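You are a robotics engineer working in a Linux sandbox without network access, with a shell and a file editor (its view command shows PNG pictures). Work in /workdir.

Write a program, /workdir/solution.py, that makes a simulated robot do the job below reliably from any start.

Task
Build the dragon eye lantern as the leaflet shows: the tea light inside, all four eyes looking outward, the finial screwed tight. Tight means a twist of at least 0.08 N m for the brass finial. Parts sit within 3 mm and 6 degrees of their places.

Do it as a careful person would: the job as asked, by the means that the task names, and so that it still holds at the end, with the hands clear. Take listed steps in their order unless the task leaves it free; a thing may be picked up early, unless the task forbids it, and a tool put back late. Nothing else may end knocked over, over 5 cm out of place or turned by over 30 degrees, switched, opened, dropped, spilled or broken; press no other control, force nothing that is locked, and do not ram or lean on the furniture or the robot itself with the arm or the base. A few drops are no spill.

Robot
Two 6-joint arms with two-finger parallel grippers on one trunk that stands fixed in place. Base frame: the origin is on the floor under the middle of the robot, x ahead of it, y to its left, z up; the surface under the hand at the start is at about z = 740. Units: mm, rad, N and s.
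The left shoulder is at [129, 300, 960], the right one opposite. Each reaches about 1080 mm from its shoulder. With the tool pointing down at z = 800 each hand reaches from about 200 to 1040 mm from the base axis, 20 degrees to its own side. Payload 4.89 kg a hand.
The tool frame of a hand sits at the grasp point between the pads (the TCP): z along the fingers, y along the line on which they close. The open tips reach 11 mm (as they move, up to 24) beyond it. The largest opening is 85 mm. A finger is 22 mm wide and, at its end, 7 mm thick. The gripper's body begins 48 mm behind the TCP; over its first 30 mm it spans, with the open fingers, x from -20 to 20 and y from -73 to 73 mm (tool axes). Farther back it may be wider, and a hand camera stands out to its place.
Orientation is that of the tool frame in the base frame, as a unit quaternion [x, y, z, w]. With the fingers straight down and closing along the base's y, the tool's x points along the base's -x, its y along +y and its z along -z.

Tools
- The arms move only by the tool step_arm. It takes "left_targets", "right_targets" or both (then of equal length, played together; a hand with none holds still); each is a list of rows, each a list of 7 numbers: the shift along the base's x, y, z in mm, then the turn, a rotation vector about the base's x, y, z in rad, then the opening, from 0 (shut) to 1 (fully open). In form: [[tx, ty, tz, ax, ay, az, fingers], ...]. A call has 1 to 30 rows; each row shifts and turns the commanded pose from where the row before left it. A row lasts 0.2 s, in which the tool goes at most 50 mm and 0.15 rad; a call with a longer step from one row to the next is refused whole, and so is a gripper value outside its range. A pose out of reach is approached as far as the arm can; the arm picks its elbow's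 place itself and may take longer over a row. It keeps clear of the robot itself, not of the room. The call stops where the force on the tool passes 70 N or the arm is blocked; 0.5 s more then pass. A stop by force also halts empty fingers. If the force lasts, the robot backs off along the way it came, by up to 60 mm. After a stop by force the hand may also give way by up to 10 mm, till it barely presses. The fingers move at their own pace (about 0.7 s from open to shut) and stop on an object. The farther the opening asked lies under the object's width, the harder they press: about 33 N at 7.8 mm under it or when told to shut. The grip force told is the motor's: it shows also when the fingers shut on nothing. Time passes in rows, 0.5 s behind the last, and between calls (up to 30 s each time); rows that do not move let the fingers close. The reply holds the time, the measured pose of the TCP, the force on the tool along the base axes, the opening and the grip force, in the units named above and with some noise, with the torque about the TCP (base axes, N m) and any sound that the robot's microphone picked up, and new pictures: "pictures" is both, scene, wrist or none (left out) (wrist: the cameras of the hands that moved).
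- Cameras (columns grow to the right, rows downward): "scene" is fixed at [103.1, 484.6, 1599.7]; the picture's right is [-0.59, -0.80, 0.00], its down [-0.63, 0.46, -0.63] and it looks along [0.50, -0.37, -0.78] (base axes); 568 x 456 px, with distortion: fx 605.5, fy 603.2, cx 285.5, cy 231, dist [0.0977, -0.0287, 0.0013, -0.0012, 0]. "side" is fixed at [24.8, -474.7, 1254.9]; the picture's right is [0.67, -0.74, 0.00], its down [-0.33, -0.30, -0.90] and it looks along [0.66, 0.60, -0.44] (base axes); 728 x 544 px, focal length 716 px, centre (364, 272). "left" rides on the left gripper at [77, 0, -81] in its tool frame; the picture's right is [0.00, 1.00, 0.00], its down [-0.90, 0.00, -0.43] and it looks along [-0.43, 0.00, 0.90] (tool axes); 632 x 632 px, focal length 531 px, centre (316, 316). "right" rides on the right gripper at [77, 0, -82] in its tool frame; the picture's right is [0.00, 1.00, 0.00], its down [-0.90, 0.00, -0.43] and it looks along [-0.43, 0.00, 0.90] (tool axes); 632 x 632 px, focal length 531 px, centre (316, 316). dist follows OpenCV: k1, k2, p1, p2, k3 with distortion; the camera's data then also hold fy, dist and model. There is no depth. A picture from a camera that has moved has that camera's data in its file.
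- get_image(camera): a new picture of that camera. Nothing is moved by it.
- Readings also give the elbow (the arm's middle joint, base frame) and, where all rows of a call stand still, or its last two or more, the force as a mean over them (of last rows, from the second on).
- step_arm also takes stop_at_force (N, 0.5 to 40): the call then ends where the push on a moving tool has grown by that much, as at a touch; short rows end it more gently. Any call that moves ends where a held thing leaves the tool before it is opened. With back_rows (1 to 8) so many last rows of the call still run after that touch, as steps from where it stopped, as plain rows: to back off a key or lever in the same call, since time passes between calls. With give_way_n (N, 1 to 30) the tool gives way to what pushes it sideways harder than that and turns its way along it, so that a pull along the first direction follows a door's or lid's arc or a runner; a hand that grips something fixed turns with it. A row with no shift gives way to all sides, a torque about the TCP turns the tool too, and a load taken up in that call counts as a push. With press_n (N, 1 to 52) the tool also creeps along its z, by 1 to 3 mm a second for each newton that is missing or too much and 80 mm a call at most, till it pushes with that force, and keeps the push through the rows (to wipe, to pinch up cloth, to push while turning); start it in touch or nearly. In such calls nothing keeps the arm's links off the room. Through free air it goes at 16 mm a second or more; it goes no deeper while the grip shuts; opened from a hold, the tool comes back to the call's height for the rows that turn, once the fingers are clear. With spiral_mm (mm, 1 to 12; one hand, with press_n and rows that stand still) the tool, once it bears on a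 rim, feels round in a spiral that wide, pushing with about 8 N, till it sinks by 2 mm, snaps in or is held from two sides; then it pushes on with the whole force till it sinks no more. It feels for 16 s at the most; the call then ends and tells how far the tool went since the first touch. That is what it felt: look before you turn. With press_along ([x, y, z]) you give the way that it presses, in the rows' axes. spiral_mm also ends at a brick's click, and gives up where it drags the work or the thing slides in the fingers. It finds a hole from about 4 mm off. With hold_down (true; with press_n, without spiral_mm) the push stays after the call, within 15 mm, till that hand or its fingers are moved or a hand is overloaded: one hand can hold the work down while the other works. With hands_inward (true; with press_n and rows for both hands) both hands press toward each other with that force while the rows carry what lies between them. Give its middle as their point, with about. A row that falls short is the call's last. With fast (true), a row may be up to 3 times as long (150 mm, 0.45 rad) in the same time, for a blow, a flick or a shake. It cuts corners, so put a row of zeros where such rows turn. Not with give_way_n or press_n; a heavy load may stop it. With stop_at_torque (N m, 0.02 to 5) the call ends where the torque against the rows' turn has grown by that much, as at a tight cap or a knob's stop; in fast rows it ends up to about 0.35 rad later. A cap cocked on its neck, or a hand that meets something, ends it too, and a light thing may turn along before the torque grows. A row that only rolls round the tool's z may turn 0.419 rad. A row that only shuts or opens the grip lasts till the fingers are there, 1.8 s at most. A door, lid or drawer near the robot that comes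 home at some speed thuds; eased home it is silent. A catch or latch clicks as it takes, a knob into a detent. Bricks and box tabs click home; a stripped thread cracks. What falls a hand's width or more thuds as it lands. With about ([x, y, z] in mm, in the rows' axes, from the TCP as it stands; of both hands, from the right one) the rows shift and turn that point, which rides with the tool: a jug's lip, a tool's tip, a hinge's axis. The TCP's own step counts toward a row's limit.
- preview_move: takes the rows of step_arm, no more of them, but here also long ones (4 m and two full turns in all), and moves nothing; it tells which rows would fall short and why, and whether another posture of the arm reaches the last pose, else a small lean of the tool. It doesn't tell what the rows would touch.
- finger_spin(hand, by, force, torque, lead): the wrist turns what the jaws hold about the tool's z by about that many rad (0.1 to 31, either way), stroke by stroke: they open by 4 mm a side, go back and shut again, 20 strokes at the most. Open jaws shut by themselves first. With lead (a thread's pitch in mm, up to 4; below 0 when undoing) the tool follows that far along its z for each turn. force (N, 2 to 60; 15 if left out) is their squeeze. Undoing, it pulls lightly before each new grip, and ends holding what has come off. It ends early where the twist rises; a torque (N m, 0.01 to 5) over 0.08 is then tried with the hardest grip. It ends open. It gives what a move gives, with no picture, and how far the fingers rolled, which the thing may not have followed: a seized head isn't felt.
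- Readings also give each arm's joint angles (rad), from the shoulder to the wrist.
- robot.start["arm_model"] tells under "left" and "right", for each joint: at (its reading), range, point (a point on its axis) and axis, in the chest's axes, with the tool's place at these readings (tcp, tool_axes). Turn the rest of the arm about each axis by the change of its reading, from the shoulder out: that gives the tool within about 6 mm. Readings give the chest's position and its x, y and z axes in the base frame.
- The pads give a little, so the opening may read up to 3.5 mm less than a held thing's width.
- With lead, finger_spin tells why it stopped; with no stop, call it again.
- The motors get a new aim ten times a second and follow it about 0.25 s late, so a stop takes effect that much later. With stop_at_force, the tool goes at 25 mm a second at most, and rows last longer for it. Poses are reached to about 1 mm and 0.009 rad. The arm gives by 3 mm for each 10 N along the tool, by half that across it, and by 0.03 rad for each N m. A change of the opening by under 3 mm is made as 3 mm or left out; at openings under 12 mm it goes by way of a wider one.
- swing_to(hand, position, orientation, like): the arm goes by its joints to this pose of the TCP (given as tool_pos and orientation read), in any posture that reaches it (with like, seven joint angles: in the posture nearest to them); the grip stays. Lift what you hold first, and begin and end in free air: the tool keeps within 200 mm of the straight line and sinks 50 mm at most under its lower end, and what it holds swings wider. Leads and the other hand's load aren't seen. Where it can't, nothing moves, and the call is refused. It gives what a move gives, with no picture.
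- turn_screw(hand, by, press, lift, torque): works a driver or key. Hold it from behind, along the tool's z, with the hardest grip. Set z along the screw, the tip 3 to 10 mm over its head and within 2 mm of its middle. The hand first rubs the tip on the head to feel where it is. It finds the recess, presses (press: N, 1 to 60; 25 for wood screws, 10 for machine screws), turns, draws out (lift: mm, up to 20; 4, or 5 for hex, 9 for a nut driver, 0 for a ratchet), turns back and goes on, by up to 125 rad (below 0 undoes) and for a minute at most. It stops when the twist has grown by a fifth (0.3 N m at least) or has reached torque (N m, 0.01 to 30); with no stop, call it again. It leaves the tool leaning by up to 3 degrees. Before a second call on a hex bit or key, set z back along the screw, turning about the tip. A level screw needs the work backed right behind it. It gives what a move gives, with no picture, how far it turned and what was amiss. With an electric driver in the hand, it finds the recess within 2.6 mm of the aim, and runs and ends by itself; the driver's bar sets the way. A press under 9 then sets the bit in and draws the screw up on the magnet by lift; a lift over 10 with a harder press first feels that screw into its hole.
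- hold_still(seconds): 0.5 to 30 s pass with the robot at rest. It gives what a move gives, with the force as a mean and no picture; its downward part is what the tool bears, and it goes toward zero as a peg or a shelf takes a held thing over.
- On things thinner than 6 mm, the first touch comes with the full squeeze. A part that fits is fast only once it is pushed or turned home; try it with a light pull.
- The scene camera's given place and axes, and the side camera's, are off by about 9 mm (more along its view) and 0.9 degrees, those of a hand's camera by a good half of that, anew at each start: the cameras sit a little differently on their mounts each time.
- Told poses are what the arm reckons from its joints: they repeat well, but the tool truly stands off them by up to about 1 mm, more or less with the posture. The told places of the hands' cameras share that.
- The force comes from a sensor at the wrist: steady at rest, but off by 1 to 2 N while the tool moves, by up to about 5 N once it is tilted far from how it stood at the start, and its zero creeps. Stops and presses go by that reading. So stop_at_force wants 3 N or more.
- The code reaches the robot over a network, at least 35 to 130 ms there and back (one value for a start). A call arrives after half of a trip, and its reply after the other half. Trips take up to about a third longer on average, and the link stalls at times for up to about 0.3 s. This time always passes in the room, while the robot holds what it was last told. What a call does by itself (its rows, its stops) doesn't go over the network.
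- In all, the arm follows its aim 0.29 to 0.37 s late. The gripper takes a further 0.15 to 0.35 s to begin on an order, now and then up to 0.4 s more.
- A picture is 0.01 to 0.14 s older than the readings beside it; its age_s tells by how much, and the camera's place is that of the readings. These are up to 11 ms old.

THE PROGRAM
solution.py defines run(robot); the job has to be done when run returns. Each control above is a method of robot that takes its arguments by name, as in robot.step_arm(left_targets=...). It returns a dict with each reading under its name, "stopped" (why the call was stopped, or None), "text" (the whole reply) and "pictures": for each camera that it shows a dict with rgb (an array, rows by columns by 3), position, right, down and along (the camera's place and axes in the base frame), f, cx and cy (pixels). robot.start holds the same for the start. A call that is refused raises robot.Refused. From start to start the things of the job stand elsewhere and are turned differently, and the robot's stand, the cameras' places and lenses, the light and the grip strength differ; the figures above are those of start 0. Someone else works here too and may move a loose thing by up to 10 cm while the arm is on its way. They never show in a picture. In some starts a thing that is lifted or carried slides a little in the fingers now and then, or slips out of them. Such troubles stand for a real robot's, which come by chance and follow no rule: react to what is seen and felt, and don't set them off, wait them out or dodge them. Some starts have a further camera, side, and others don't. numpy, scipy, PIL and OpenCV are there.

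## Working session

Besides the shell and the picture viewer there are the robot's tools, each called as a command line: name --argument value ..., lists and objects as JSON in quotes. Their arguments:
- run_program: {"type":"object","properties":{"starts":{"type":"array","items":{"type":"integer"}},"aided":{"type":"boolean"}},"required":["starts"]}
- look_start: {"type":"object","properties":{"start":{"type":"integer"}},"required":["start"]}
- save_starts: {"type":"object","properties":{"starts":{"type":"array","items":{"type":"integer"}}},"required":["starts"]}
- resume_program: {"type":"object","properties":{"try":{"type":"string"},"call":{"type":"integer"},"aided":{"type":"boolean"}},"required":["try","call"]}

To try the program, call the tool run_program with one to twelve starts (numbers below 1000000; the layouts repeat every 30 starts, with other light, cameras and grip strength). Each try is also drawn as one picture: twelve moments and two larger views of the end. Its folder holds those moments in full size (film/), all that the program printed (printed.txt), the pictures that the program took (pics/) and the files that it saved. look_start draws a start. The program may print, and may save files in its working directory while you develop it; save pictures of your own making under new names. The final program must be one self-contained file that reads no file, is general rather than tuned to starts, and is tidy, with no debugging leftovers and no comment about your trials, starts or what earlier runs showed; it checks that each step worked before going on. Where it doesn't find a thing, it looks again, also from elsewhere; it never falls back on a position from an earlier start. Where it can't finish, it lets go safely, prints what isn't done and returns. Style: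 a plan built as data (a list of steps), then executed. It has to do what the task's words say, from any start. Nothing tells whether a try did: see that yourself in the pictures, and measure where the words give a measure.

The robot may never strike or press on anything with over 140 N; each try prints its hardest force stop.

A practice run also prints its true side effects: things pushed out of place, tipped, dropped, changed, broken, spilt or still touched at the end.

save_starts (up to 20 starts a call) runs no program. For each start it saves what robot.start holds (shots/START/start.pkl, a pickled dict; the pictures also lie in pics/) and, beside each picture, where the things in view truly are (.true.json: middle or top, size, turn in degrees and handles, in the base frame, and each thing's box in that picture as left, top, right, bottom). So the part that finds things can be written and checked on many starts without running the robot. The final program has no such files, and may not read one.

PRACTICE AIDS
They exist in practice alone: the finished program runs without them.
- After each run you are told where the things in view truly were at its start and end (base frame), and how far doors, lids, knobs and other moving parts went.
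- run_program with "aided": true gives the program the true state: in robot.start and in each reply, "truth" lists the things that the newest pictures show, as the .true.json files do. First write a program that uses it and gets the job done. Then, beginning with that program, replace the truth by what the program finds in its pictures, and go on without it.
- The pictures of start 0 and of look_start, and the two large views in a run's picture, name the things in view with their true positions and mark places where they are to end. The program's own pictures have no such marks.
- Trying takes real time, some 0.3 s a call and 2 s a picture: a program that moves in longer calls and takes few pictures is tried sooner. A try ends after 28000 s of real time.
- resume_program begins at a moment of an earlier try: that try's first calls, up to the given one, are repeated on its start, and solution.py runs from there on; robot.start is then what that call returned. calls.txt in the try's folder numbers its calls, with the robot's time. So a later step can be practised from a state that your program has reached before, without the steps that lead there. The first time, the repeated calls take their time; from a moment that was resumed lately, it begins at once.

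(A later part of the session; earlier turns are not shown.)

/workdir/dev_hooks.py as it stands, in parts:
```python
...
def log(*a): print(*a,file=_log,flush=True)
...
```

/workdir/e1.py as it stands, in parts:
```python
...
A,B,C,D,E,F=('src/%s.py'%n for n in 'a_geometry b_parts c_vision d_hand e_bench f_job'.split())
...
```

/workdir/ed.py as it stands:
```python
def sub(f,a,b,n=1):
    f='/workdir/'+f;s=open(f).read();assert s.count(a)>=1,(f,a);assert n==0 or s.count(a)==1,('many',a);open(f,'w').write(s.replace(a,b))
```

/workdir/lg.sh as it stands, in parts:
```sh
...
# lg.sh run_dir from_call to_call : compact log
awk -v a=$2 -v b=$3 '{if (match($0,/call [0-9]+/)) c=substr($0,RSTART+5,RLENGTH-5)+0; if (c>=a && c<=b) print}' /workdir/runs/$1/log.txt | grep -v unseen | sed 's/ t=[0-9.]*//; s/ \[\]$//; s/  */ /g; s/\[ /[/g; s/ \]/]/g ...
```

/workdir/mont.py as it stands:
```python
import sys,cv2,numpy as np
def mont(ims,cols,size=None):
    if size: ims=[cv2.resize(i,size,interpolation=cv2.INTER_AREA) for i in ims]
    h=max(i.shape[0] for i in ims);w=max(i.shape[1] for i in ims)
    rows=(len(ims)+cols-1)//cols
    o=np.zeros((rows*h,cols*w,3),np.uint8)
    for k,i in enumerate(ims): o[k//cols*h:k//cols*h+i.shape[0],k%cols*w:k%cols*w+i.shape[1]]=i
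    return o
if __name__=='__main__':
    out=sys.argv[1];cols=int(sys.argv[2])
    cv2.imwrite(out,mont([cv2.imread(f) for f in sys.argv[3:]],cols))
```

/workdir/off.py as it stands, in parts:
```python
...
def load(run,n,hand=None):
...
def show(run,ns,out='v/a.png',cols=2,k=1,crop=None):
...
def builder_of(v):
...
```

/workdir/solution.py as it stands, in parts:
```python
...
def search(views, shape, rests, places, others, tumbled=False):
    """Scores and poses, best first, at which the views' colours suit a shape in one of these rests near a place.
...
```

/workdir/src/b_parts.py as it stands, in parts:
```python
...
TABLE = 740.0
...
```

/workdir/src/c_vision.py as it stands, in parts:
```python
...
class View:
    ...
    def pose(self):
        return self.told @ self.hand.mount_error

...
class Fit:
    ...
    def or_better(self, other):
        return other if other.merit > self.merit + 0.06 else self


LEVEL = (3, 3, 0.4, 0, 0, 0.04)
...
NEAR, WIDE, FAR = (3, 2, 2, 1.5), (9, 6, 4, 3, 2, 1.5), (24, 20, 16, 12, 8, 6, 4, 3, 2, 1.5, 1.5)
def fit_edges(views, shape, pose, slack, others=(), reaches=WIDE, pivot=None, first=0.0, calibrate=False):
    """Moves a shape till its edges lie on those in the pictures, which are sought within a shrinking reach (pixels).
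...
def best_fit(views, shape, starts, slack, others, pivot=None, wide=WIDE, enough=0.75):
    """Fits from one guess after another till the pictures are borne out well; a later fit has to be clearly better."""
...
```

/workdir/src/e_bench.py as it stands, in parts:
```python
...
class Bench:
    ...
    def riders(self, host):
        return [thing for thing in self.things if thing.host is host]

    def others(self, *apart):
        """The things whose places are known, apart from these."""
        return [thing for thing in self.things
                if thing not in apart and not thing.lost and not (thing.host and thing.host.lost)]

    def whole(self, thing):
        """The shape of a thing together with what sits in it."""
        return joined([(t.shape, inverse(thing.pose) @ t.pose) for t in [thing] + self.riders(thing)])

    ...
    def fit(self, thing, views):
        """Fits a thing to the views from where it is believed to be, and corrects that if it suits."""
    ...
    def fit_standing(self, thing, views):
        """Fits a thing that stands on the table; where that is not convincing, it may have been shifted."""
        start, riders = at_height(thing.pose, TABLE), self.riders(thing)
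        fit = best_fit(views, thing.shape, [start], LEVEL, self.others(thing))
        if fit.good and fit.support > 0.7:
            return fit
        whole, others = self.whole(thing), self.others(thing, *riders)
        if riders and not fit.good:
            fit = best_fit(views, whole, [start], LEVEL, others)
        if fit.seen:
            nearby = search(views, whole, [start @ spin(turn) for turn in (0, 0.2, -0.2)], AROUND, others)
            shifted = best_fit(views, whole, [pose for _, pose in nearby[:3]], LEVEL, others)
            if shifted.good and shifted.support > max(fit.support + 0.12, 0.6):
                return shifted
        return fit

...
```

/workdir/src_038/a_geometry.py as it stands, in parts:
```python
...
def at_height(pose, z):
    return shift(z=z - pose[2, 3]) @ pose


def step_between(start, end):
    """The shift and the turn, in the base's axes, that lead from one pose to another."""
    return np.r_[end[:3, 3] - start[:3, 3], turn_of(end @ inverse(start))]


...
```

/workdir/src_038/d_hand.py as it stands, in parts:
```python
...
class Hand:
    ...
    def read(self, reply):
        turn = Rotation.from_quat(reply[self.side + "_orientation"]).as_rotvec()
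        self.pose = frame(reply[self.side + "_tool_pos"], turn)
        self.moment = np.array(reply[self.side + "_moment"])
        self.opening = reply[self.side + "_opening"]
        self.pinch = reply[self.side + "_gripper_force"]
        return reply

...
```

```bash
cd /workdir && export OMP_NUM_THREADS=1 && grep -nE -B3 -A6 "fit base n119 e0.51|fit base n90 e0.82" runs/045_*/log.txt runs/03[58]_*/log.txt | grep -E "look|fit base|fit roof|PUT|PICK" | sed 's/ t=[0-9.]*//; s/  */ /g; s/\[ /[/g; s/runs.//; s/log.txt//' | cut -c1-130; cat > tmp.py <<'E'
exec(open('off.py').read())
import re,multiprocessing as mp
E=[]
for R in sorted(glob.glob('runs/035_*')+glob.glob('runs/038_*')):
    for l in open(R+'/log.txt'):
        m=re.match(r'\s+look (\d+)',l)
        if m: n=int(m[1])
        m=re.match(r'\s+fit (base|post holder|pane holder) n(\d+) e([\d.]+) t([\d.]+) c([\d.]+)( BAD| unseen)?',l)
        if m and n>11 and not m[6] and min(float(m[3]),float(m[4]))<.71: E.append((R,n,m[1]))
def job(a):
    R,n,kind=a;v=load(R,n);b=builder_of(v);th=[t for t in b.bench.things if t.kind.name==kind][0];p=th.pose.copy()
    f=b.bench.fit(th,[v]);return a,round(np.linalg.norm((th.pose-p)[:2,3]),1),f.good,f.samples,round(float(f.edges),2)
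with mp.Pool(2) as P: res=P.map(job,E[::2])
print(len(res),collections.Counter(r[0][2] for r in res),[r for r in res if r[1]>2.5 or not r[2]])
E
timeout 570 python tmp.py
```

```text
045_start91/-291-PUT
045_start91/-292- look 60 call 256 at [609.26 129.09 931.11] rot [-0.04 0.12 -26.02]
045_start91/:294: fit base n119 e0.51 t0.53 c1.00 [-5.07 2.04 0.07] [0. 0. -0.18]
045_start91/-299- look 61 call 259 at [574.34 145.67 922.6 ] rot [-0.06 0.13 -26.53]
045_start91/:301: fit base n90 e0.82 t0.81 c1.00 [4.09 -2.24 0.01] [0. 0. 0.09]
27 Counter({'base': 18, 'pane holder': 9}) [(('runs/038_start68', 70, 'base'), np.float64(2.6), np.True_, 91, 0.67)]
```

```bash
cd /workdir && export OMP_NUM_THREADS=1 && cat > tmp.py <<'E'
exec(open('off.py').read())
v=load('runs/045_start91',60);b=builder_of(v);th=b.base;p=at_height(th.pose,TABLE);B=b.bench
def r(f): print(step_between(p,f.pose),f.samples,round(f.edges,2),round(f.telling,2),round(f.flanks,2),round(f.colours,2),f.good,round(f.merit,2))
r(fit_edges([v],th.shape,p,LEVEL,B.others(th),NEAR));r(fit_edges([v],th.shape,p,LEVEL,B.others(th),WIDE));r(best_fit([v],th.shape,[p],LEVEL,B.others(th)))
w,o=B.whole(th),B.others(th,*B.riders(th));r(best_fit([v],w,[p],LEVEL,o))
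show('runs/045_start91',[60,61],k=1)
E
python tmp.py
```

```text
[-0.16 -0.07 -0.    0.    0.   -0.  ] 144 0.31 0.35 0.12 1.0 False 0.95
[-0.25 -0.24 -0.01  0.    0.   -0.  ] 144 0.32 0.37 0.13 1.0 False 0.97
[-5.06  2.04 -0.01  0.    0.   -0.  ] 120 0.51 0.53 0.07 1.0 True 1.09
[ 0.17 -0.18  0.13  0.    0.    0.  ] 652 0.54 0.6 0.37 0.87 True 1.37
```

View /workdir/v/a.png

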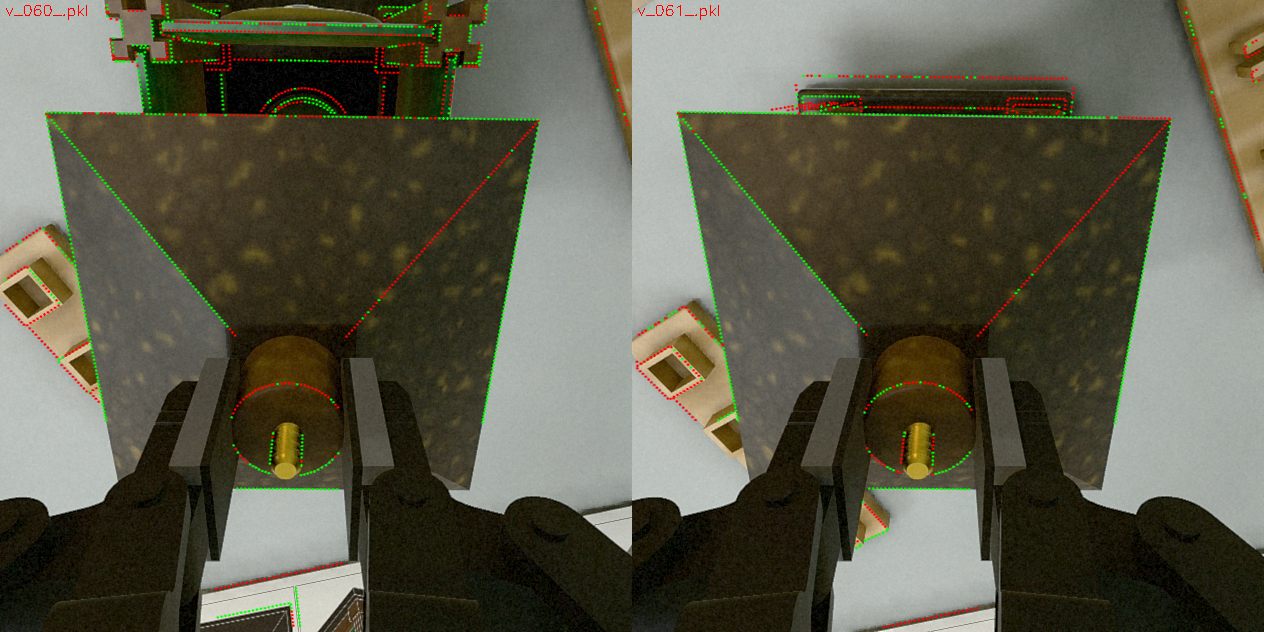

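```bash
cd /workdir && export OMP_NUM_THREADS=1 && python - <<'E'
from ed import sub
sub('src/e_bench.py','''        if riders and not fit.good:
            fit = best_fit(views, whole, [start], LEVEL, others)
''','''        if riders:
            with_riders = best_fit(views, whole, [start], LEVEL, others)
            fit = fit.or_better(with_riders) if fit.good else with_riders
''')
E
cat > tmp.py <<'E'
exec(open('off.py').read())
import re,multiprocessing as mp
E=[]
for R in sorted(glob.glob('runs/035_*')+glob.glob('runs/038_*')+glob.glob('runs/045_*')):
    for l in open(R+'/log.txt'):
        m=re.match(r'\s+look (\d+)',l)
        if m: n=int(m[1])
        m=re.match(r'\s+fit (base|post holder|pane holder) n(\d+) e([\d.]+) t([\d.]+) c([\d.]+)( BAD| unseen)?.*?\[(.*?)\]',l)
        if m and n>11 and not m[6] and min(float(m[3]),float(m[4]))<.71: E.append((R,n,m[1],round(float(np.hypot(*map(float,m[7].split()[:2]))),1)))
def job(a):
    R,n,kind,_=a;v=load(R,n);b=builder_of(v);th=[t for t in b.bench.things if t.kind.name==kind][0];p=th.pose.copy()
    f=b.bench.fit(th,[v]);return a,float(round(np.linalg.norm((th.pose-p)[:2,3]),1)),bool(f.good),f.samples,round(float(f.edges),2)
with mp.Pool(2) as P: res=P.map(job,E)
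print(len(res),'old mean',np.mean([r[0][3] for r in res]),'new mean',np.mean([r[1] for r in res]))
for r in res:
    if r[1]>1.5 or r[0][3]>1.5 or not r[2]: print(r)
E
timeout 570 python tmp.py
```

```text
76 old mean 0.6263157894736842 new mean 0.488157894736842
(('runs/038_start68', 70, 'base', 2.6), 0.5, True, 719, 0.68)
(('runs/045_start88', 60, 'base', 1.7), 1.3, True, 840, 0.66)
(('runs/045_start91', 60, 'base', 5.5), 0.2, True, 652, 0.54)
```

```bash
cd /workdir && export OMP_NUM_THREADS=1 && rm -rf src_045 && cp -r src src_045 && cat src/[a-z]_*.py > solution.py && python - <<'E'
import ast,re,collections
s=open('solution.py').read();t=ast.parse(s)
print(len(s.split('\n')),'lines; longest',max(map(len,s.split('\n'))))
names=collections.Counter(re.findall(r'[A-Za-z_]\w*',s))
defs=[n.name for n in ast.walk(t) if isinstance(n,(ast.FunctionDef,ast.ClassDef))]+[x.id for n in t.body if isinstance(n,ast.Assign) for y in n.targets for x in ast.walk(y) if isinstance(x,ast.Name)]
print('unused',[d for d in defs if names[d]<2])
print([l for l in s.split('\n') if re.search(r'truth|pickle|open\(|imwrite|start \d|trial|debug|log\(f',l)])
print([l.strip() for l in s.split('\n') if 'print(' in l])
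E
timeout 200 python sim.py 11 15 | cut -c1-150; md5sum solution.py
```

```text
1645 lines; longest 120
unused ['run']
[]
['return print(f"The lantern is built; the finial took a twist of {self.twist:.2f} N m.")', 'print(f"Trouble: {trouble}.")', 'print("Not done:", ", ".join(step.part.name for step in self.open_steps()))']
11 ['leaflet'] [] [] 1s
12 ['leaflet'] ['roof:5.4'] [] 1s
13 [] ['roof:5.4'] [] 1s
14 ['leaflet'] ['pane:2.4'] [] 1s
9e86e178f368311b599cbe6f7e0c2c88  solution.py
```

run_program --starts '[96,97,98,99,100,101,102,103,104,105,106,107]'

```text
start 96: the program ran to its end; ended at 1037 s after 481 calls; force stops 0; side effects: none; picture: runs/046_start96/film.png
truly, at the start (base frame, mm): lantern base middle [554.0, 112.0, 754.0], turned 159.0 degrees; electric tea light middle [482.0, -193.0, 761.0], turned -114.0 degrees; grooved post middle [511.0, -45.0, 802.0], turned -85.0 degrees; eye pane middle [500.0, 279.0, 793.0], turned -67.0 degrees; grooved post middle [559.0, -40.0, 802.0], turned -85.0 degrees; eye pane middle [545.0, 299.0, 793.0], turned -67.0 degrees; grooved post middle [607.0, -36.0, 802.0], turned -85.0 degrees; eye pane middle [591.0, 319.0, 793.0], turned -67.0 degrees; grooved post middle [655.0, -31.0, 802.0], turned -85.0 degrees; eye pane middle [637.0, 339.0, 793.0], turned -67.0 degrees; lantern roof middle [621.0, -169.0, 772.0], turned 176.0 degrees; brass finial middle [498.0, 436.0, 755.0], turned 103.0 degrees; post holder middle [583.0, -38.0, 753.0], turned -85.0 degrees; spacer pillar middle [580.0, -365.0, 776.0], turned -90.0 degrees; nylon bush middle [528.0, -356.0, 761.0], turned -90.0 degrees; pane holder middle [574.0, 312.0, 753.0], turned -67.0 degrees
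truly, at the end (base frame, mm): lantern base middle [554.0, 112.0, 754.0], turned 159.0 degrees; electric tea light middle [554.0, 112.0, 773.0], turned -42.0 degrees; grooved post middle [530.0, 166.0, 802.0], turned -111.0 degrees; eye pane middle [538.0, 69.0, 810.0], turned -21.0 degrees; grooved post middle [578.0, 58.0, 802.0], turned -111.0 degrees; eye pane middle [571.0, 154.0, 809.0], turned 159.0 degrees; grooved post middle [500.0, 87.0, 802.0], turned -111.0 degrees; eye pane middle [597.0, 95.0, 809.0], turned 69.0 degrees; grooved post middle [608.0, 136.0, 802.0], turned -111.0 degrees; eye pane middle [511.0, 128.0, 809.0], turned -111.0 degrees; lantern roof middle [554.0, 111.0, 877.0], turned 159.0 degrees; brass finial middle [554.0, 111.0, 914.0], turned 57.0 degrees; post holder middle [583.0, -38.0, 753.0], turned -85.0 degrees; leaflet middle [826.0, 90.0, 873.0], turned -95.0 degrees; pane holder middle [573.0, 312.0, 753.0], turned -67.0 degrees; thick washer middle [528.0, -494.0, 759.0], turned -90.0 degrees
Trouble: the post slipped out of the fingers.
Trouble: the arm stopped: a pose is out of reach.
Trouble: the arm stopped: a pose is out of reach.
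Trouble: the arm stopped: a pose is out of reach.
Trouble: the arm stopped: a pose is out of reach.
Trouble: the arm stopped: a pose is out of reach.
Trouble: the finial slipped out of the fingers.
The lantern is built; the finial took a twist of 0.18 N m.

start 97: the program ran to its end; ended at 903 s after 431 calls; force stops 0; side effects: none; picture: runs/046_start97/film.png
truly, at the start (base frame, mm): lantern base middle [650.0, 119.0, 754.0], turned -122.0 degrees; electric tea light middle [698.0, -86.0, 761.0], turned 126.0 degrees; grooved post middle [481.0, -31.0, 802.0], turned -95.0 degrees; eye pane middle [556.0, 320.0, 793.0], turned -78.0 degrees; grooved post middle [529.0, -35.0, 802.0], turned -95.0 degrees; eye pane middle [605.0, 331.0, 793.0], turned -78.0 degrees; grooved post middle [576.0, -39.0, 802.0], turned -95.0 degrees; eye pane middle [654.0, 341.0, 793.0], turned -78.0 degrees; grooved post middle [624.0, -43.0, 802.0], turned -95.0 degrees; eye pane middle [703.0, 352.0, 793.0], turned -78.0 degrees; lantern roof middle [638.0, -235.0, 772.0], turned -152.0 degrees; brass finial middle [504.0, 157.0, 755.0], turned -80.0 degrees; post holder middle [552.0, -37.0, 753.0], turned -95.0 degrees; pane holder middle [635.0, 337.0, 753.0], turned -78.0 degrees; leaflet middle [879.0, 120.0, 873.0], turned -86.0 degrees; spacer pillar middle [530.0, -365.0, 776.0], turned -90.0 degrees
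truly, at the end (base frame, mm): lantern base middle [650.0, 119.0, 754.0], turned -122.0 degrees; electric tea light middle [650.0, 118.0, 773.0], turned 125.0 degrees; grooved post middle [663.0, 61.0, 802.0], turned -122.0 degrees; eye pane middle [626.0, 80.0, 809.0], turned -32.0 degrees; grooved post middle [592.0, 105.0, 802.0], turned -122.0 degrees; eye pane middle [674.0, 157.0, 809.0], turned 148.0 degrees; grooved post middle [708.0, 132.0, 802.0], turned -122.0 degrees; eye pane middle [689.0, 94.0, 809.0], turned 58.0 degrees; grooved post middle [636.0, 177.0, 802.0], turned -122.0 degrees; eye pane middle [611.0, 143.0, 809.0], turned -122.0 degrees; lantern roof middle [650.0, 118.0, 877.0], turned -122.0 degrees; brass finial middle [650.0, 118.0, 914.0], turned -85.0 degrees; leaflet middle [879.0, 120.0, 873.0], turned -86.0 degrees; post holder middle [552.0, -37.0, 753.0], turned -95.0 degrees; thick washer middle [478.0, -494.0, 759.0], turned -90.0 degrees; thick washer middle [478.0, -448.0, 759.0], turned -90.0 degrees
The lantern is built; the finial took a twist of 0.22 N m.

start 98: the program ran to its end; ended at 842 s after 455 calls; force stops 0; side effects: none; picture: runs/046_start98/film.png
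truly, at the start (base frame, mm): lantern base middle [680.0, 147.0, 754.0], turned -73.0 degrees; electric tea light middle [518.0, 54.0, 761.0], turned -107.0 degrees; grooved post middle [589.0, 25.0, 802.0], turned -89.0 degrees; eye pane middle [502.0, 393.0, 793.0], turned -90.0 degrees; grooved post middle [637.0, 25.0, 802.0], turned -89.0 degrees; eye pane middle [552.0, 394.0, 793.0], turned -90.0 degrees; grooved post middle [685.0, 25.0, 802.0], turned -89.0 degrees; eye pane middle [602.0, 394.0, 793.0], turned -90.0 degrees; grooved post middle [733.0, 26.0, 802.0], turned -89.0 degrees; eye pane middle [652.0, 394.0, 793.0], turned -90.0 degrees; lantern roof middle [667.0, -139.0, 772.0], turned 180.0 degrees; brass finial middle [816.0, 274.0, 755.0], turned 110.0 degrees; post holder middle [661.0, 25.0, 753.0], turned -89.0 degrees; pane holder middle [583.0, 394.0, 753.0], turned -90.0 degrees; nylon bush middle [578.0, -306.0, 761.0], turned -90.0 degrees; spacer pillar middle [630.0, -315.0, 776.0], turned -90.0 degrees
truly, at the end (base frame, mm): lantern base middle [680.0, 147.0, 754.0], turned -73.0 degrees; electric tea light middle [680.0, 147.0, 773.0], turned -146.0 degrees; grooved post middle [708.0, 199.0, 802.0], turned -74.0 degrees; eye pane middle [667.0, 190.0, 809.0], turned -163.0 degrees; grooved post middle [628.0, 175.0, 802.0], turned -74.0 degrees; eye pane middle [693.0, 103.0, 809.0], turned 17.0 degrees; grooved post middle [733.0, 119.0, 802.0], turned -74.0 degrees; eye pane middle [724.0, 159.0, 809.0], turned 107.0 degrees; grooved post middle [652.0, 94.0, 802.0], turned -74.0 degrees; eye pane middle [636.0, 134.0, 809.0], turned -73.0 degrees; lantern roof middle [680.0, 146.0, 877.0], turned -164.0 degrees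; brass finial middle [680.0, 146.0, 914.0], turned 99.0 degrees; post holder middle [661.0, 25.0, 753.0], turned -89.0 degrees; leaflet middle [981.0, 124.0, 873.0], turned -87.0 degrees; pane holder middle [583.0, 394.0, 753.0], turned -90.0 degrees; thick washer middle [578.0, -444.0, 759.0], turned -90.0 degrees
The lantern is built; the finial took a twist of 0.19 N m.

start 99: the program ran to its end; ended at 781 s after 356 calls; force stops 0; side effects: none; picture: runs/046_start99/film.png
truly, at the start (base frame, mm): lantern base middle [481.0, 170.0, 754.0], turned -66.0 degrees; electric tea light middle [452.0, 0.0, 761.0], turned -98.0 degrees; grooved post middle [528.0, 18.0, 802.0], turned -91.0 degrees; eye pane middle [503.0, 422.0, 793.0], turned -110.0 degrees; grooved post middle [576.0, 18.0, 802.0], turned -91.0 degrees; eye pane middle [550.0, 404.0, 793.0], turned -110.0 degrees; grooved post middle [624.0, 17.0, 802.0], turned -91.0 degrees; eye pane middle [596.0, 387.0, 793.0], turned -110.0 degrees; grooved post middle [672.0, 17.0, 802.0], turned -91.0 degrees; eye pane middle [643.0, 369.0, 793.0], turned -110.0 degrees; lantern roof middle [708.0, -144.0, 772.0], turned -33.0 degrees; brass finial middle [638.0, 255.0, 755.0], turned -45.0 degrees; post holder middle [600.0, 18.0, 753.0], turned -91.0 degrees; pane holder middle [578.0, 394.0, 753.0], turned -110.0 degrees; spacer pillar middle [530.0, -315.0, 776.0], turned -90.0 degrees; nylon bush middle [478.0, -306.0, 761.0], turned -90.0 degrees
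truly, at the end (base frame, mm): lantern base middle [481.0, 169.0, 754.0], turned -66.0 degrees; electric tea light middle [481.0, 169.0, 773.0], turned -83.0 degrees; grooved post middle [502.0, 225.0, 802.0], turned -67.0 degrees; eye pane middle [462.0, 211.0, 809.0], turned -156.0 degrees; grooved post middle [425.0, 191.0, 802.0], turned -66.0 degrees; eye pane middle [523.0, 187.0, 809.0], turned 114.0 degrees; grooved post middle [536.0, 148.0, 802.0], turned -66.0 degrees; eye pane middle [499.0, 127.0, 809.0], turned 24.0 degrees; grooved post middle [459.0, 114.0, 802.0], turned -156.0 degrees; eye pane middle [439.0, 151.0, 809.0], turned -66.0 degrees; lantern roof middle [481.0, 169.0, 877.0], turned 23.0 degrees; brass finial middle [481.0, 169.0, 914.0], turned -66.0 degrees; post holder middle [600.0, 18.0, 753.0], turned -91.0 degrees; thick washer middle [478.0, -444.0, 759.0], turned -90.0 degrees; thick washer middle [478.0, -398.0, 759.0], turned -90.0 degrees; centring pin middle [530.0, -435.0, 768.0], turned -90.0 degrees
The lantern is built; the finial took a twist of 0.18 N m.

start 100: the program ran to its end; ended at 825 s after 411 calls; force stops 0; side effects: none; picture: runs/046_start100/film.png
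truly, at the start (base frame, mm): lantern base middle [613.0, 218.0, 754.0], turned -54.0 degrees; electric tea light middle [441.0, 83.0, 761.0], turned -114.0 degrees; grooved post middle [508.0, 86.0, 802.0], turned -93.0 degrees; eye pane middle [422.0, 399.0, 793.0], turned -82.0 degrees; grooved post middle [555.0, 84.0, 802.0], turned -93.0 degrees; eye pane middle [471.0, 406.0, 793.0], turned -82.0 degrees; grooved post middle [603.0, 81.0, 802.0], turned -93.0 degrees; eye pane middle [521.0, 413.0, 793.0], turned -82.0 degrees; grooved post middle [651.0, 79.0, 802.0], turned -93.0 degrees; eye pane middle [571.0, 420.0, 793.0], turned -82.0 degrees; lantern roof middle [588.0, -46.0, 772.0], turned 28.0 degrees; brass finial middle [460.0, 504.0, 755.0], turned -91.0 degrees; post holder middle [579.0, 83.0, 753.0], turned -93.0 degrees; pane holder middle [502.0, 411.0, 753.0], turned -82.0 degrees; leaflet middle [842.0, 116.0, 873.0], turned -81.0 degrees; spacer pillar middle [530.0, -265.0, 776.0], turned -90.0 degrees
truly, at the end (base frame, mm): lantern base middle [613.0, 218.0, 754.0], turned -54.0 degrees; electric tea light middle [613.0, 219.0, 773.0], turned -76.0 degrees; grooved post middle [623.0, 277.0, 802.0], turned -54.0 degrees; eye pane middle [586.0, 255.0, 810.0], turned -144.0 degrees; grooved post middle [603.0, 160.0, 802.0], turned -144.0 degrees; eye pane middle [650.0, 244.0, 809.0], turned 126.0 degrees; grooved post middle [554.0, 228.0, 802.0], turned -55.0 degrees; eye pane middle [576.0, 191.0, 809.0], turned -54.0 degrees; grooved post middle [671.0, 209.0, 802.0], turned -54.0 degrees; eye pane middle [639.0, 181.0, 809.0], turned 36.0 degrees; lantern roof middle [613.0, 218.0, 877.0], turned 125.0 degrees; brass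 finial middle [613.0, 217.0, 914.0], turned 170.0 degrees; post holder middle [579.0, 83.0, 753.0], turned -93.0 degrees; leaflet middle [842.0, 116.0, 873.0], turned -81.0 degrees; thick washer middle [478.0, -394.0, 759.0], turned -90.0 degrees; bridge bar middle [425.0, -570.0, 744.0], turned -88.0 degrees
The lantern is built; the finial took a twist of 0.21 N m.

start 101: the program ran to its end; ended at 852 s after 421 calls; force stops 0; side effects: none; picture: runs/046_start101/film.png
truly, at the start (base frame, mm): lantern base middle [648.0, 247.0, 754.0], turned 131.0 degrees; electric tea light middle [518.0, -122.0, 761.0], turned -38.0 degrees; grooved post middle [581.0, 53.0, 802.0], turned -104.0 degrees; eye pane middle [481.0, 428.0, 793.0], turned -85.0 degrees; grooved post middle [627.0, 42.0, 802.0], turned -104.0 degrees; eye pane middle [531.0, 432.0, 793.0], turned -85.0 degrees; grooved post middle [674.0, 30.0, 802.0], turned -104.0 degrees; eye pane middle [581.0, 436.0, 793.0], turned -85.0 degrees; grooved post middle [721.0, 19.0, 802.0], turned -104.0 degrees; eye pane middle [630.0, 440.0, 793.0], turned -85.0 degrees; lantern roof middle [629.0, -101.0, 772.0], turned -80.0 degrees; brass finial middle [801.0, 197.0, 755.0], turned -110.0 degrees; pane holder middle [561.0, 434.0, 753.0], turned -85.0 degrees; post holder middle [651.0, 36.0, 753.0], turned -104.0 degrees; nylon bush middle [578.0, -256.0, 761.0], turned -90.0 degrees; spacer pillar middle [630.0, -265.0, 776.0], turned -90.0 degrees
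truly, at the end (base frame, mm): lantern base middle [648.0, 247.0, 754.0], turned 130.0 degrees; electric tea light middle [648.0, 246.0, 773.0], turned -34.0 degrees; grooved post middle [654.0, 306.0, 802.0], turned -51.0 degrees; eye pane middle [620.0, 282.0, 809.0], turned -140.0 degrees; grooved post middle [643.0, 187.0, 802.0], turned -141.0 degrees; eye pane middle [684.0, 276.0, 809.0], turned 130.0 degrees; grooved post middle [589.0, 252.0, 802.0], turned -51.0 degrees; eye pane middle [613.0, 218.0, 809.0], turned -50.0 degrees; grooved post middle [708.0, 241.0, 802.0], turned -51.0 degrees; eye pane middle [677.0, 212.0, 809.0], turned 39.0 degrees; lantern roof middle [649.0, 247.0, 876.0], turned -51.0 degrees; brass finial middle [649.0, 247.0, 914.0], turned -131.0 degrees; pane holder middle [560.0, 434.0, 753.0], turned -86.0 degrees; post holder middle [651.0, 36.0, 753.0], turned -104.0 degrees; leaflet middle [958.0, 171.0, 873.0], turned -85.0 degrees; bridge bar middle [525.0, -570.0, 744.0], turned -88.0 degrees
The lantern is built; the finial took a twist of 0.18 N m.

start 102: the program ran to its end; ended at 941 s after 382 calls; force stops 0; side effects: none; picture: runs/046_start102/film.png
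truly, at the start (base frame, mm): lantern base middle [677.0, 143.0, 754.0], turned -2.0 degrees; electric tea light middle [584.0, -56.0, 761.0], turned 14.0 degrees; grooved post middle [667.0, 26.0, 802.0], turned -121.0 degrees; eye pane middle [611.0, 305.0, 793.0], turned -83.0 degrees; grooved post middle [708.0, 1.0, 802.0], turned -121.0 degrees; eye pane middle [661.0, 311.0, 793.0], turned -83.0 degrees; grooved post middle [749.0, -24.0, 802.0], turned -121.0 degrees; eye pane middle [711.0, 318.0, 793.0], turned -83.0 degrees; grooved post middle [790.0, -49.0, 802.0], turned -121.0 degrees; eye pane middle [760.0, 324.0, 793.0], turned -83.0 degrees; lantern roof middle [784.0, -193.0, 772.0], turned 161.0 degrees; brass finial middle [831.0, 339.0, 755.0], turned 158.0 degrees; pane holder middle [691.0, 315.0, 753.0], turned -83.0 degrees; post holder middle [729.0, -11.0, 753.0], turned -121.0 degrees; nylon bush middle [628.0, -356.0, 761.0], turned -90.0 degrees; spacer pillar middle [680.0, -365.0, 776.0], turned -90.0 degrees
truly, at the end (base frame, mm): lantern base middle [677.0, 143.0, 754.0], turned -2.0 degrees; electric tea light middle [677.0, 142.0, 773.0], turned 6.0 degrees; grooved post middle [721.0, 183.0, 802.0], turned -92.0 degrees; eye pane middle [676.0, 97.0, 809.0], turned -2.0 degrees; grooved post middle [637.0, 186.0, 802.0], turned -93.0 degrees; eye pane middle [679.0, 188.0, 809.0], turned 178.0 degrees; grooved post middle [717.0, 99.0, 802.0], turned -92.0 degrees; eye pane middle [631.0, 145.0, 809.0], turned -92.0 degrees; grooved post middle [633.0, 102.0, 802.0], turned -92.0 degrees; eye pane middle [723.0, 140.0, 809.0], turned 88.0 degrees; lantern roof middle [677.0, 143.0, 877.0], turned 177.0 degrees;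 brass finial middle [677.0, 143.0, 914.0], turned 155.0 degrees; post holder middle [729.0, -11.0, 753.0], turned -121.0 degrees; pane holder middle [691.0, 315.0, 753.0], turned -83.0 degrees; leaflet middle [1017.0, 134.0, 873.0], turned -106.0 degrees; thick washer middle [628.0, -494.0, 759.0], turned -90.0 degrees
Trouble: the finial is not where it should be.
The lantern is built; the finial took a twist of 0.20 N m.

start 103: the program ran to its end; ended at 798 s after 376 calls; force stops 0; side effects: none; picture: runs/046_start103/film.png
truly, at the start (base frame, mm): lantern base middle [596.0, 119.0, 754.0], turned -84.0 degrees; electric tea light middle [572.0, -167.0, 761.0], turned 74.0 degrees; grooved post middle [581.0, -28.0, 802.0], turned -94.0 degrees; eye pane middle [557.0, 354.0, 793.0], turned -101.0 degrees; grooved post middle [629.0, -32.0, 802.0], turned -94.0 degrees; eye pane middle [607.0, 344.0, 793.0], turned -101.0 degrees; grooved post middle [677.0, -35.0, 802.0], turned -94.0 degrees; eye pane middle [656.0, 335.0, 793.0], turned -101.0 degrees; grooved post middle [725.0, -39.0, 802.0], turned -94.0 degrees; eye pane middle [705.0, 325.0, 793.0], turned -101.0 degrees; lantern roof middle [810.0, -167.0, 772.0], turned -1.0 degrees; brass finial middle [712.0, 197.0, 755.0], turned 105.0 degrees; pane holder middle [637.0, 338.0, 753.0], turned -101.0 degrees; post holder middle [653.0, -34.0, 753.0], turned -94.0 degrees; nylon bush middle [578.0, -356.0, 761.0], turned -90.0 degrees; spacer pillar middle [630.0, -365.0, 776.0], turned -90.0 degrees
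truly, at the end (base frame, mm): lantern base middle [596.0, 119.0, 754.0], turned -84.0 degrees; electric tea light middle [595.0, 118.0, 773.0], turned 74.0 degrees; grooved post middle [633.0, 165.0, 802.0], turned -84.0 degrees; eye pane middle [591.0, 164.0, 809.0], turned -174.0 degrees; grooved post middle [550.0, 156.0, 802.0], turned -85.0 degrees; eye pane middle [600.0, 73.0, 809.0], turned 6.0 degrees; grooved post middle [642.0, 81.0, 802.0], turned -84.0 degrees; eye pane middle [641.0, 123.0, 809.0], turned 96.0 degrees; grooved post middle [558.0, 73.0, 802.0], turned -85.0 degrees; eye pane middle [550.0, 114.0, 809.0], turned -84.0 degrees; lantern roof middle [595.0, 119.0, 876.0], turned 6.0 degrees; brass finial middle [595.0, 119.0, 914.0], turned 107.0 degrees; post holder middle [653.0, -34.0, 753.0], turned -94.0 degrees; leaflet middle [879.0, 194.0, 873.0], turned -94.0 degrees; pane holder middle [636.0, 338.0, 753.0], turned -101.0 degrees; thick washer middle [578.0, -494.0, 759.0], turned -90.0 degrees
The lantern is built; the finial took a twist of 0.22 N m.

start 104: the program ran to its end; ended at 832 s after 402 calls; force stops 0; side effects: none; picture: runs/046_start104/film.png
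truly, at the start (base frame, mm): lantern base middle [644.0, 214.0, 754.0], turned -177.0 degrees; electric tea light middle [503.0, 225.0, 761.0], turned 38.0 degrees; grooved post middle [534.0, 66.0, 802.0], turned -96.0 degrees; eye pane middle [473.0, 397.0, 793.0], turned -65.0 degrees; grooved post middle [582.0, 61.0, 802.0], turned -96.0 degrees; eye pane middle [518.0, 418.0, 793.0], turned -65.0 degrees; grooved post middle [630.0, 56.0, 802.0], turned -96.0 degrees; eye pane middle [563.0, 439.0, 793.0], turned -65.0 degrees; grooved post middle [677.0, 51.0, 802.0], turned -96.0 degrees; eye pane middle [608.0, 461.0, 793.0], turned -65.0 degrees; lantern roof middle [523.0, -109.0, 772.0], turned 56.0 degrees; brass finial middle [461.0, 298.0, 755.0], turned -49.0 degrees; post holder middle [606.0, 59.0, 753.0], turned -96.0 degrees; pane holder middle [546.0, 431.0, 753.0], turned -65.0 degrees; spacer pillar middle [530.0, -265.0, 776.0], turned -90.0 degrees; nylon bush middle [478.0, -256.0, 761.0], turned -90.0 degrees
truly, at the end (base frame, mm): lantern base middle [645.0, 215.0, 754.0], turned 180.0 degrees; electric tea light middle [645.0, 215.0, 773.0], turned 9.0 degrees; grooved post middle [687.0, 256.0, 802.0], turned -90.0 degrees; eye pane middle [644.0, 169.0, 809.0], turned 0.0 degrees; grooved post middle [603.0, 257.0, 802.0], turned -90.0 degrees; eye pane middle [645.0, 261.0, 810.0], turned 180.0 degrees; grooved post middle [686.0, 172.0, 802.0], turned -91.0 degrees; eye pane middle [599.0, 215.0, 809.0], turned -90.0 degrees; grooved post middle [602.0, 173.0, 802.0], turned -90.0 degrees; eye pane middle [690.0, 214.0, 809.0], turned 89.0 degrees; lantern roof middle [645.0, 215.0, 877.0], turned 89.0 degrees; brass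 finial middle [645.0, 215.0, 914.0], turned -100.0 degrees; leaflet middle [858.0, 295.0, 873.0], turned -99.0 degrees; post holder middle [606.0, 59.0, 753.0], turned -96.0 degrees; thick washer middle [478.0, -394.0, 759.0], turned -90.0 degrees; bridge bar middle [425.0, -570.0, 744.0], turned -88.0 degrees
Trouble: the tea light was moved.
The lantern is built; the finial took a twist of 0.20 N m.

start 105: the program ran to its end; ended at 862 s after 425 calls; force stops 0; side effects: none; picture: runs/046_start105/film.png
truly, at the start (base frame, mm): lantern base middle [577.0, 102.0, 754.0], turned 69.0 degrees; electric tea light middle [469.0, -158.0, 761.0], turned 133.0 degrees; grooved post middle [457.0, -77.0, 802.0], turned -70.0 degrees; eye pane middle [578.0, 314.0, 793.0], turned -79.0 degrees; grooved post middle [502.0, -60.0, 802.0], turned -70.0 degrees; eye pane middle [627.0, 323.0, 793.0], turned -79.0 degrees; grooved post middle [547.0, -43.0, 802.0], turned -70.0 degrees; eye pane middle [676.0, 332.0, 793.0], turned -79.0 degrees; grooved post middle [592.0, -27.0, 802.0], turned -70.0 degrees; eye pane middle [726.0, 342.0, 793.0], turned -79.0 degrees; lantern roof middle [664.0, -195.0, 772.0], turned 94.0 degrees; brass finial middle [463.0, 248.0, 755.0], turned -2.0 degrees; post holder middle [525.0, -52.0, 753.0], turned -70.0 degrees; pane holder middle [657.0, 329.0, 753.0], turned -79.0 degrees; spacer pillar middle [580.0, -365.0, 776.0], turned -90.0 degrees; leaflet middle [947.0, 40.0, 873.0], turned -93.0 degrees
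truly, at the end (base frame, mm): lantern base middle [577.0, 102.0, 754.0], turned 69.0 degrees; electric tea light middle [577.0, 101.0, 773.0], turned -163.0 degrees; grooved post middle [523.0, 78.0, 802.0], turned -112.0 degrees; eye pane middle [560.0, 60.0, 809.0], turned -21.0 degrees; grooved post middle [632.0, 126.0, 802.0], turned -111.0 degrees; eye pane middle [593.0, 144.0, 809.0], turned 159.0 degrees; grooved post middle [553.0, 156.0, 802.0], turned -112.0 degrees; eye pane middle [620.0, 85.0, 810.0], turned 69.0 degrees; grooved post middle [601.0, 47.0, 802.0], turned -22.0 degrees; eye pane middle [535.0, 119.0, 809.0], turned -111.0 degrees; lantern roof middle [577.0, 103.0, 877.0], turned 68.0 degrees; brass finial middle [577.0, 103.0, 914.0], turned -20.0 degrees; post holder middle [525.0, -52.0, 753.0], turned -70.0 degrees; thick washer middle [528.0, -494.0, 759.0], turned -90.0 degrees; pane holder middle [657.0, 329.0, 753.0], turned -79.0 degrees; thick washer middle [528.0, -448.0, 759.0], turned -90.0 degrees
The lantern is built; the finial took a twist of 0.20 N m.

start 106: the program ran to its end; ended at 886 s after 431 calls; force stops 0; side effects: none; picture: runs/046_start106/film.png
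truly, at the start (base frame, mm): lantern base middle [568.0, 141.0, 754.0], turned -5.0 degrees; electric tea light middle [401.0, 38.0, 761.0], turned -49.0 degrees; grooved post middle [528.0, -31.0, 802.0], turned -69.0 degrees; eye pane middle [458.0, 380.0, 793.0], turned -104.0 degrees; grooved post middle [573.0, -13.0, 802.0], turned -69.0 degrees; eye pane middle [506.0, 368.0, 793.0], turned -104.0 degrees; grooved post middle [618.0, 4.0, 802.0], turned -69.0 degrees; eye pane middle [555.0, 356.0, 793.0], turned -104.0 degrees; grooved post middle [662.0, 22.0, 802.0], turned -69.0 degrees; eye pane middle [603.0, 344.0, 793.0], turned -104.0 degrees; lantern roof middle [516.0, -178.0, 772.0], turned 11.0 degrees; brass finial middle [441.0, 116.0, 755.0], turned -23.0 degrees; post holder middle [595.0, -5.0, 753.0], turned -69.0 degrees; pane holder middle [536.0, 361.0, 753.0], turned -104.0 degrees; spacer pillar middle [530.0, -315.0, 776.0], turned -90.0 degrees; nylon bush middle [478.0, -306.0, 761.0], turned -90.0 degrees
truly, at the end (base frame, mm): lantern base middle [568.0, 140.0, 754.0], turned -7.0 degrees; electric tea light middle [568.0, 141.0, 773.0], turned -63.0 degrees; grooved post middle [615.0, 177.0, 802.0], turned -97.0 degrees; eye pane middle [574.0, 186.0, 809.0], turned 173.0 degrees; grooved post middle [531.0, 187.0, 802.0], turned -97.0 degrees; eye pane middle [563.0, 95.0, 809.0], turned -7.0 degrees; grooved post middle [605.0, 94.0, 802.0], turned -96.0 degrees; eye pane middle [613.0, 135.0, 809.0], turned 83.0 degrees; grooved post middle [521.0, 104.0, 802.0], turned -7.0 degrees; eye pane middle [523.0, 146.0, 809.0], turned -97.0 degrees; lantern roof middle [568.0, 140.0, 876.0], turned 83.0 degrees; brass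 finial middle [568.0, 140.0, 914.0], turned -39.0 degrees; post holder middle [595.0, -5.0, 753.0], turned -69.0 degrees; thick washer middle [478.0, -444.0, 759.0], turned -90.0 degrees; thick washer middle [478.0, -398.0, 759.0], turned -90.0 degrees; centring pin middle [530.0, -435.0, 768.0], turned -90.0 degrees
The lantern is built; the finial took a twist of 0.18 N m.

start 107: the program ran to its end; ended at 866 s after 414 calls; force stops 0; side effects: none; picture: runs/046_start107/film.png
truly, at the start (base frame, mm): lantern base middle [652.0, 129.0, 754.0], turned -63.0 degrees; electric tea light middle [636.0, -108.0, 761.0], turned 131.0 degrees; grooved post middle [513.0, -18.0, 802.0], turned -88.0 degrees; eye pane middle [531.0, 312.0, 793.0], turned -63.0 degrees; grooved post middle [561.0, -17.0, 802.0], turned -88.0 degrees; eye pane middle [575.0, 335.0, 793.0], turned -63.0 degrees; grooved post middle [609.0, -15.0, 802.0], turned -88.0 degrees; eye pane middle [620.0, 358.0, 793.0], turned -63.0 degrees; grooved post middle [657.0, -14.0, 802.0], turned -88.0 degrees; eye pane middle [664.0, 380.0, 793.0], turned -63.0 degrees; lantern roof middle [633.0, -228.0, 772.0], turned -113.0 degrees; brass finial middle [755.0, 350.0, 755.0], turned 86.0 degrees; post holder middle [585.0, -16.0, 753.0], turned -88.0 degrees; pane holder middle [602.0, 349.0, 753.0], turned -63.0 degrees; spacer pillar middle [580.0, -365.0, 776.0], turned -90.0 degrees; nylon bush middle [528.0, -356.0, 761.0], turned -90.0 degrees
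truly, at the end (base frame, mm): lantern base middle [652.0, 129.0, 754.0], turned -63.0 degrees; electric tea light middle [652.0, 128.0, 773.0], turned 59.0 degrees; grooved post middle [670.0, 185.0, 802.0], turned -63.0 degrees; eye pane middle [673.0, 88.0, 809.0], turned 28.0 degrees; grooved post middle [595.0, 147.0, 802.0], turned -62.0 degrees; eye pane middle [611.0, 108.0, 809.0], turned -63.0 degrees; grooved post middle [709.0, 111.0, 802.0], turned -63.0 degrees; eye pane middle [631.0, 170.0, 809.0], turned -153.0 degrees; grooved post middle [634.0, 72.0, 802.0], turned -153.0 degrees; eye pane middle [693.0, 149.0, 809.0], turned 117.0 degrees; lantern roof middle [652.0, 129.0, 877.0], turned -63.0 degrees; brass finial middle [652.0, 129.0, 914.0], turned 92.0 degrees; leaflet middle [889.0, 82.0, 873.0], turned -78.0 degrees; post holder middle [585.0, -16.0, 753.0], turned -88.0 degrees; pane holder middle [602.0, 349.0, 753.0], turned -63.0 degrees; thick washer middle [528.0, -494.0, 759.0], turned -90.0 degrees
Trouble: the roof slipped out of the fingers.
Trouble: the roof slipped out of the fingers.
The lantern is built; the finial took a twist of 0.20 N m.
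```

```bash
cd /workdir && md5sum solution.py && cp solution.py solution_046.py && ls runs/046_start96 runs/046_start96/film | head -30; ls runs/046_start96/pics | head -4; ls runs/046_start96/pics | wc -l
```

```text
9e86e178f368311b599cbe6f7e0c2c88  solution.py
runs/046_start96:
calls.txt
film
film.png
pics
printed.txt
solution.py

runs/046_start96/film:
00_0s.png
01_36s.png
02_101s.png
03_126s.png
04_194s.png
05_242s.png
06_340s.png
07_419s.png
08_575s.png
09_720s.png
10_967s.png
11_1037s.png
000_left.json
000_left.png
000_right.json
000_right.png
220
```

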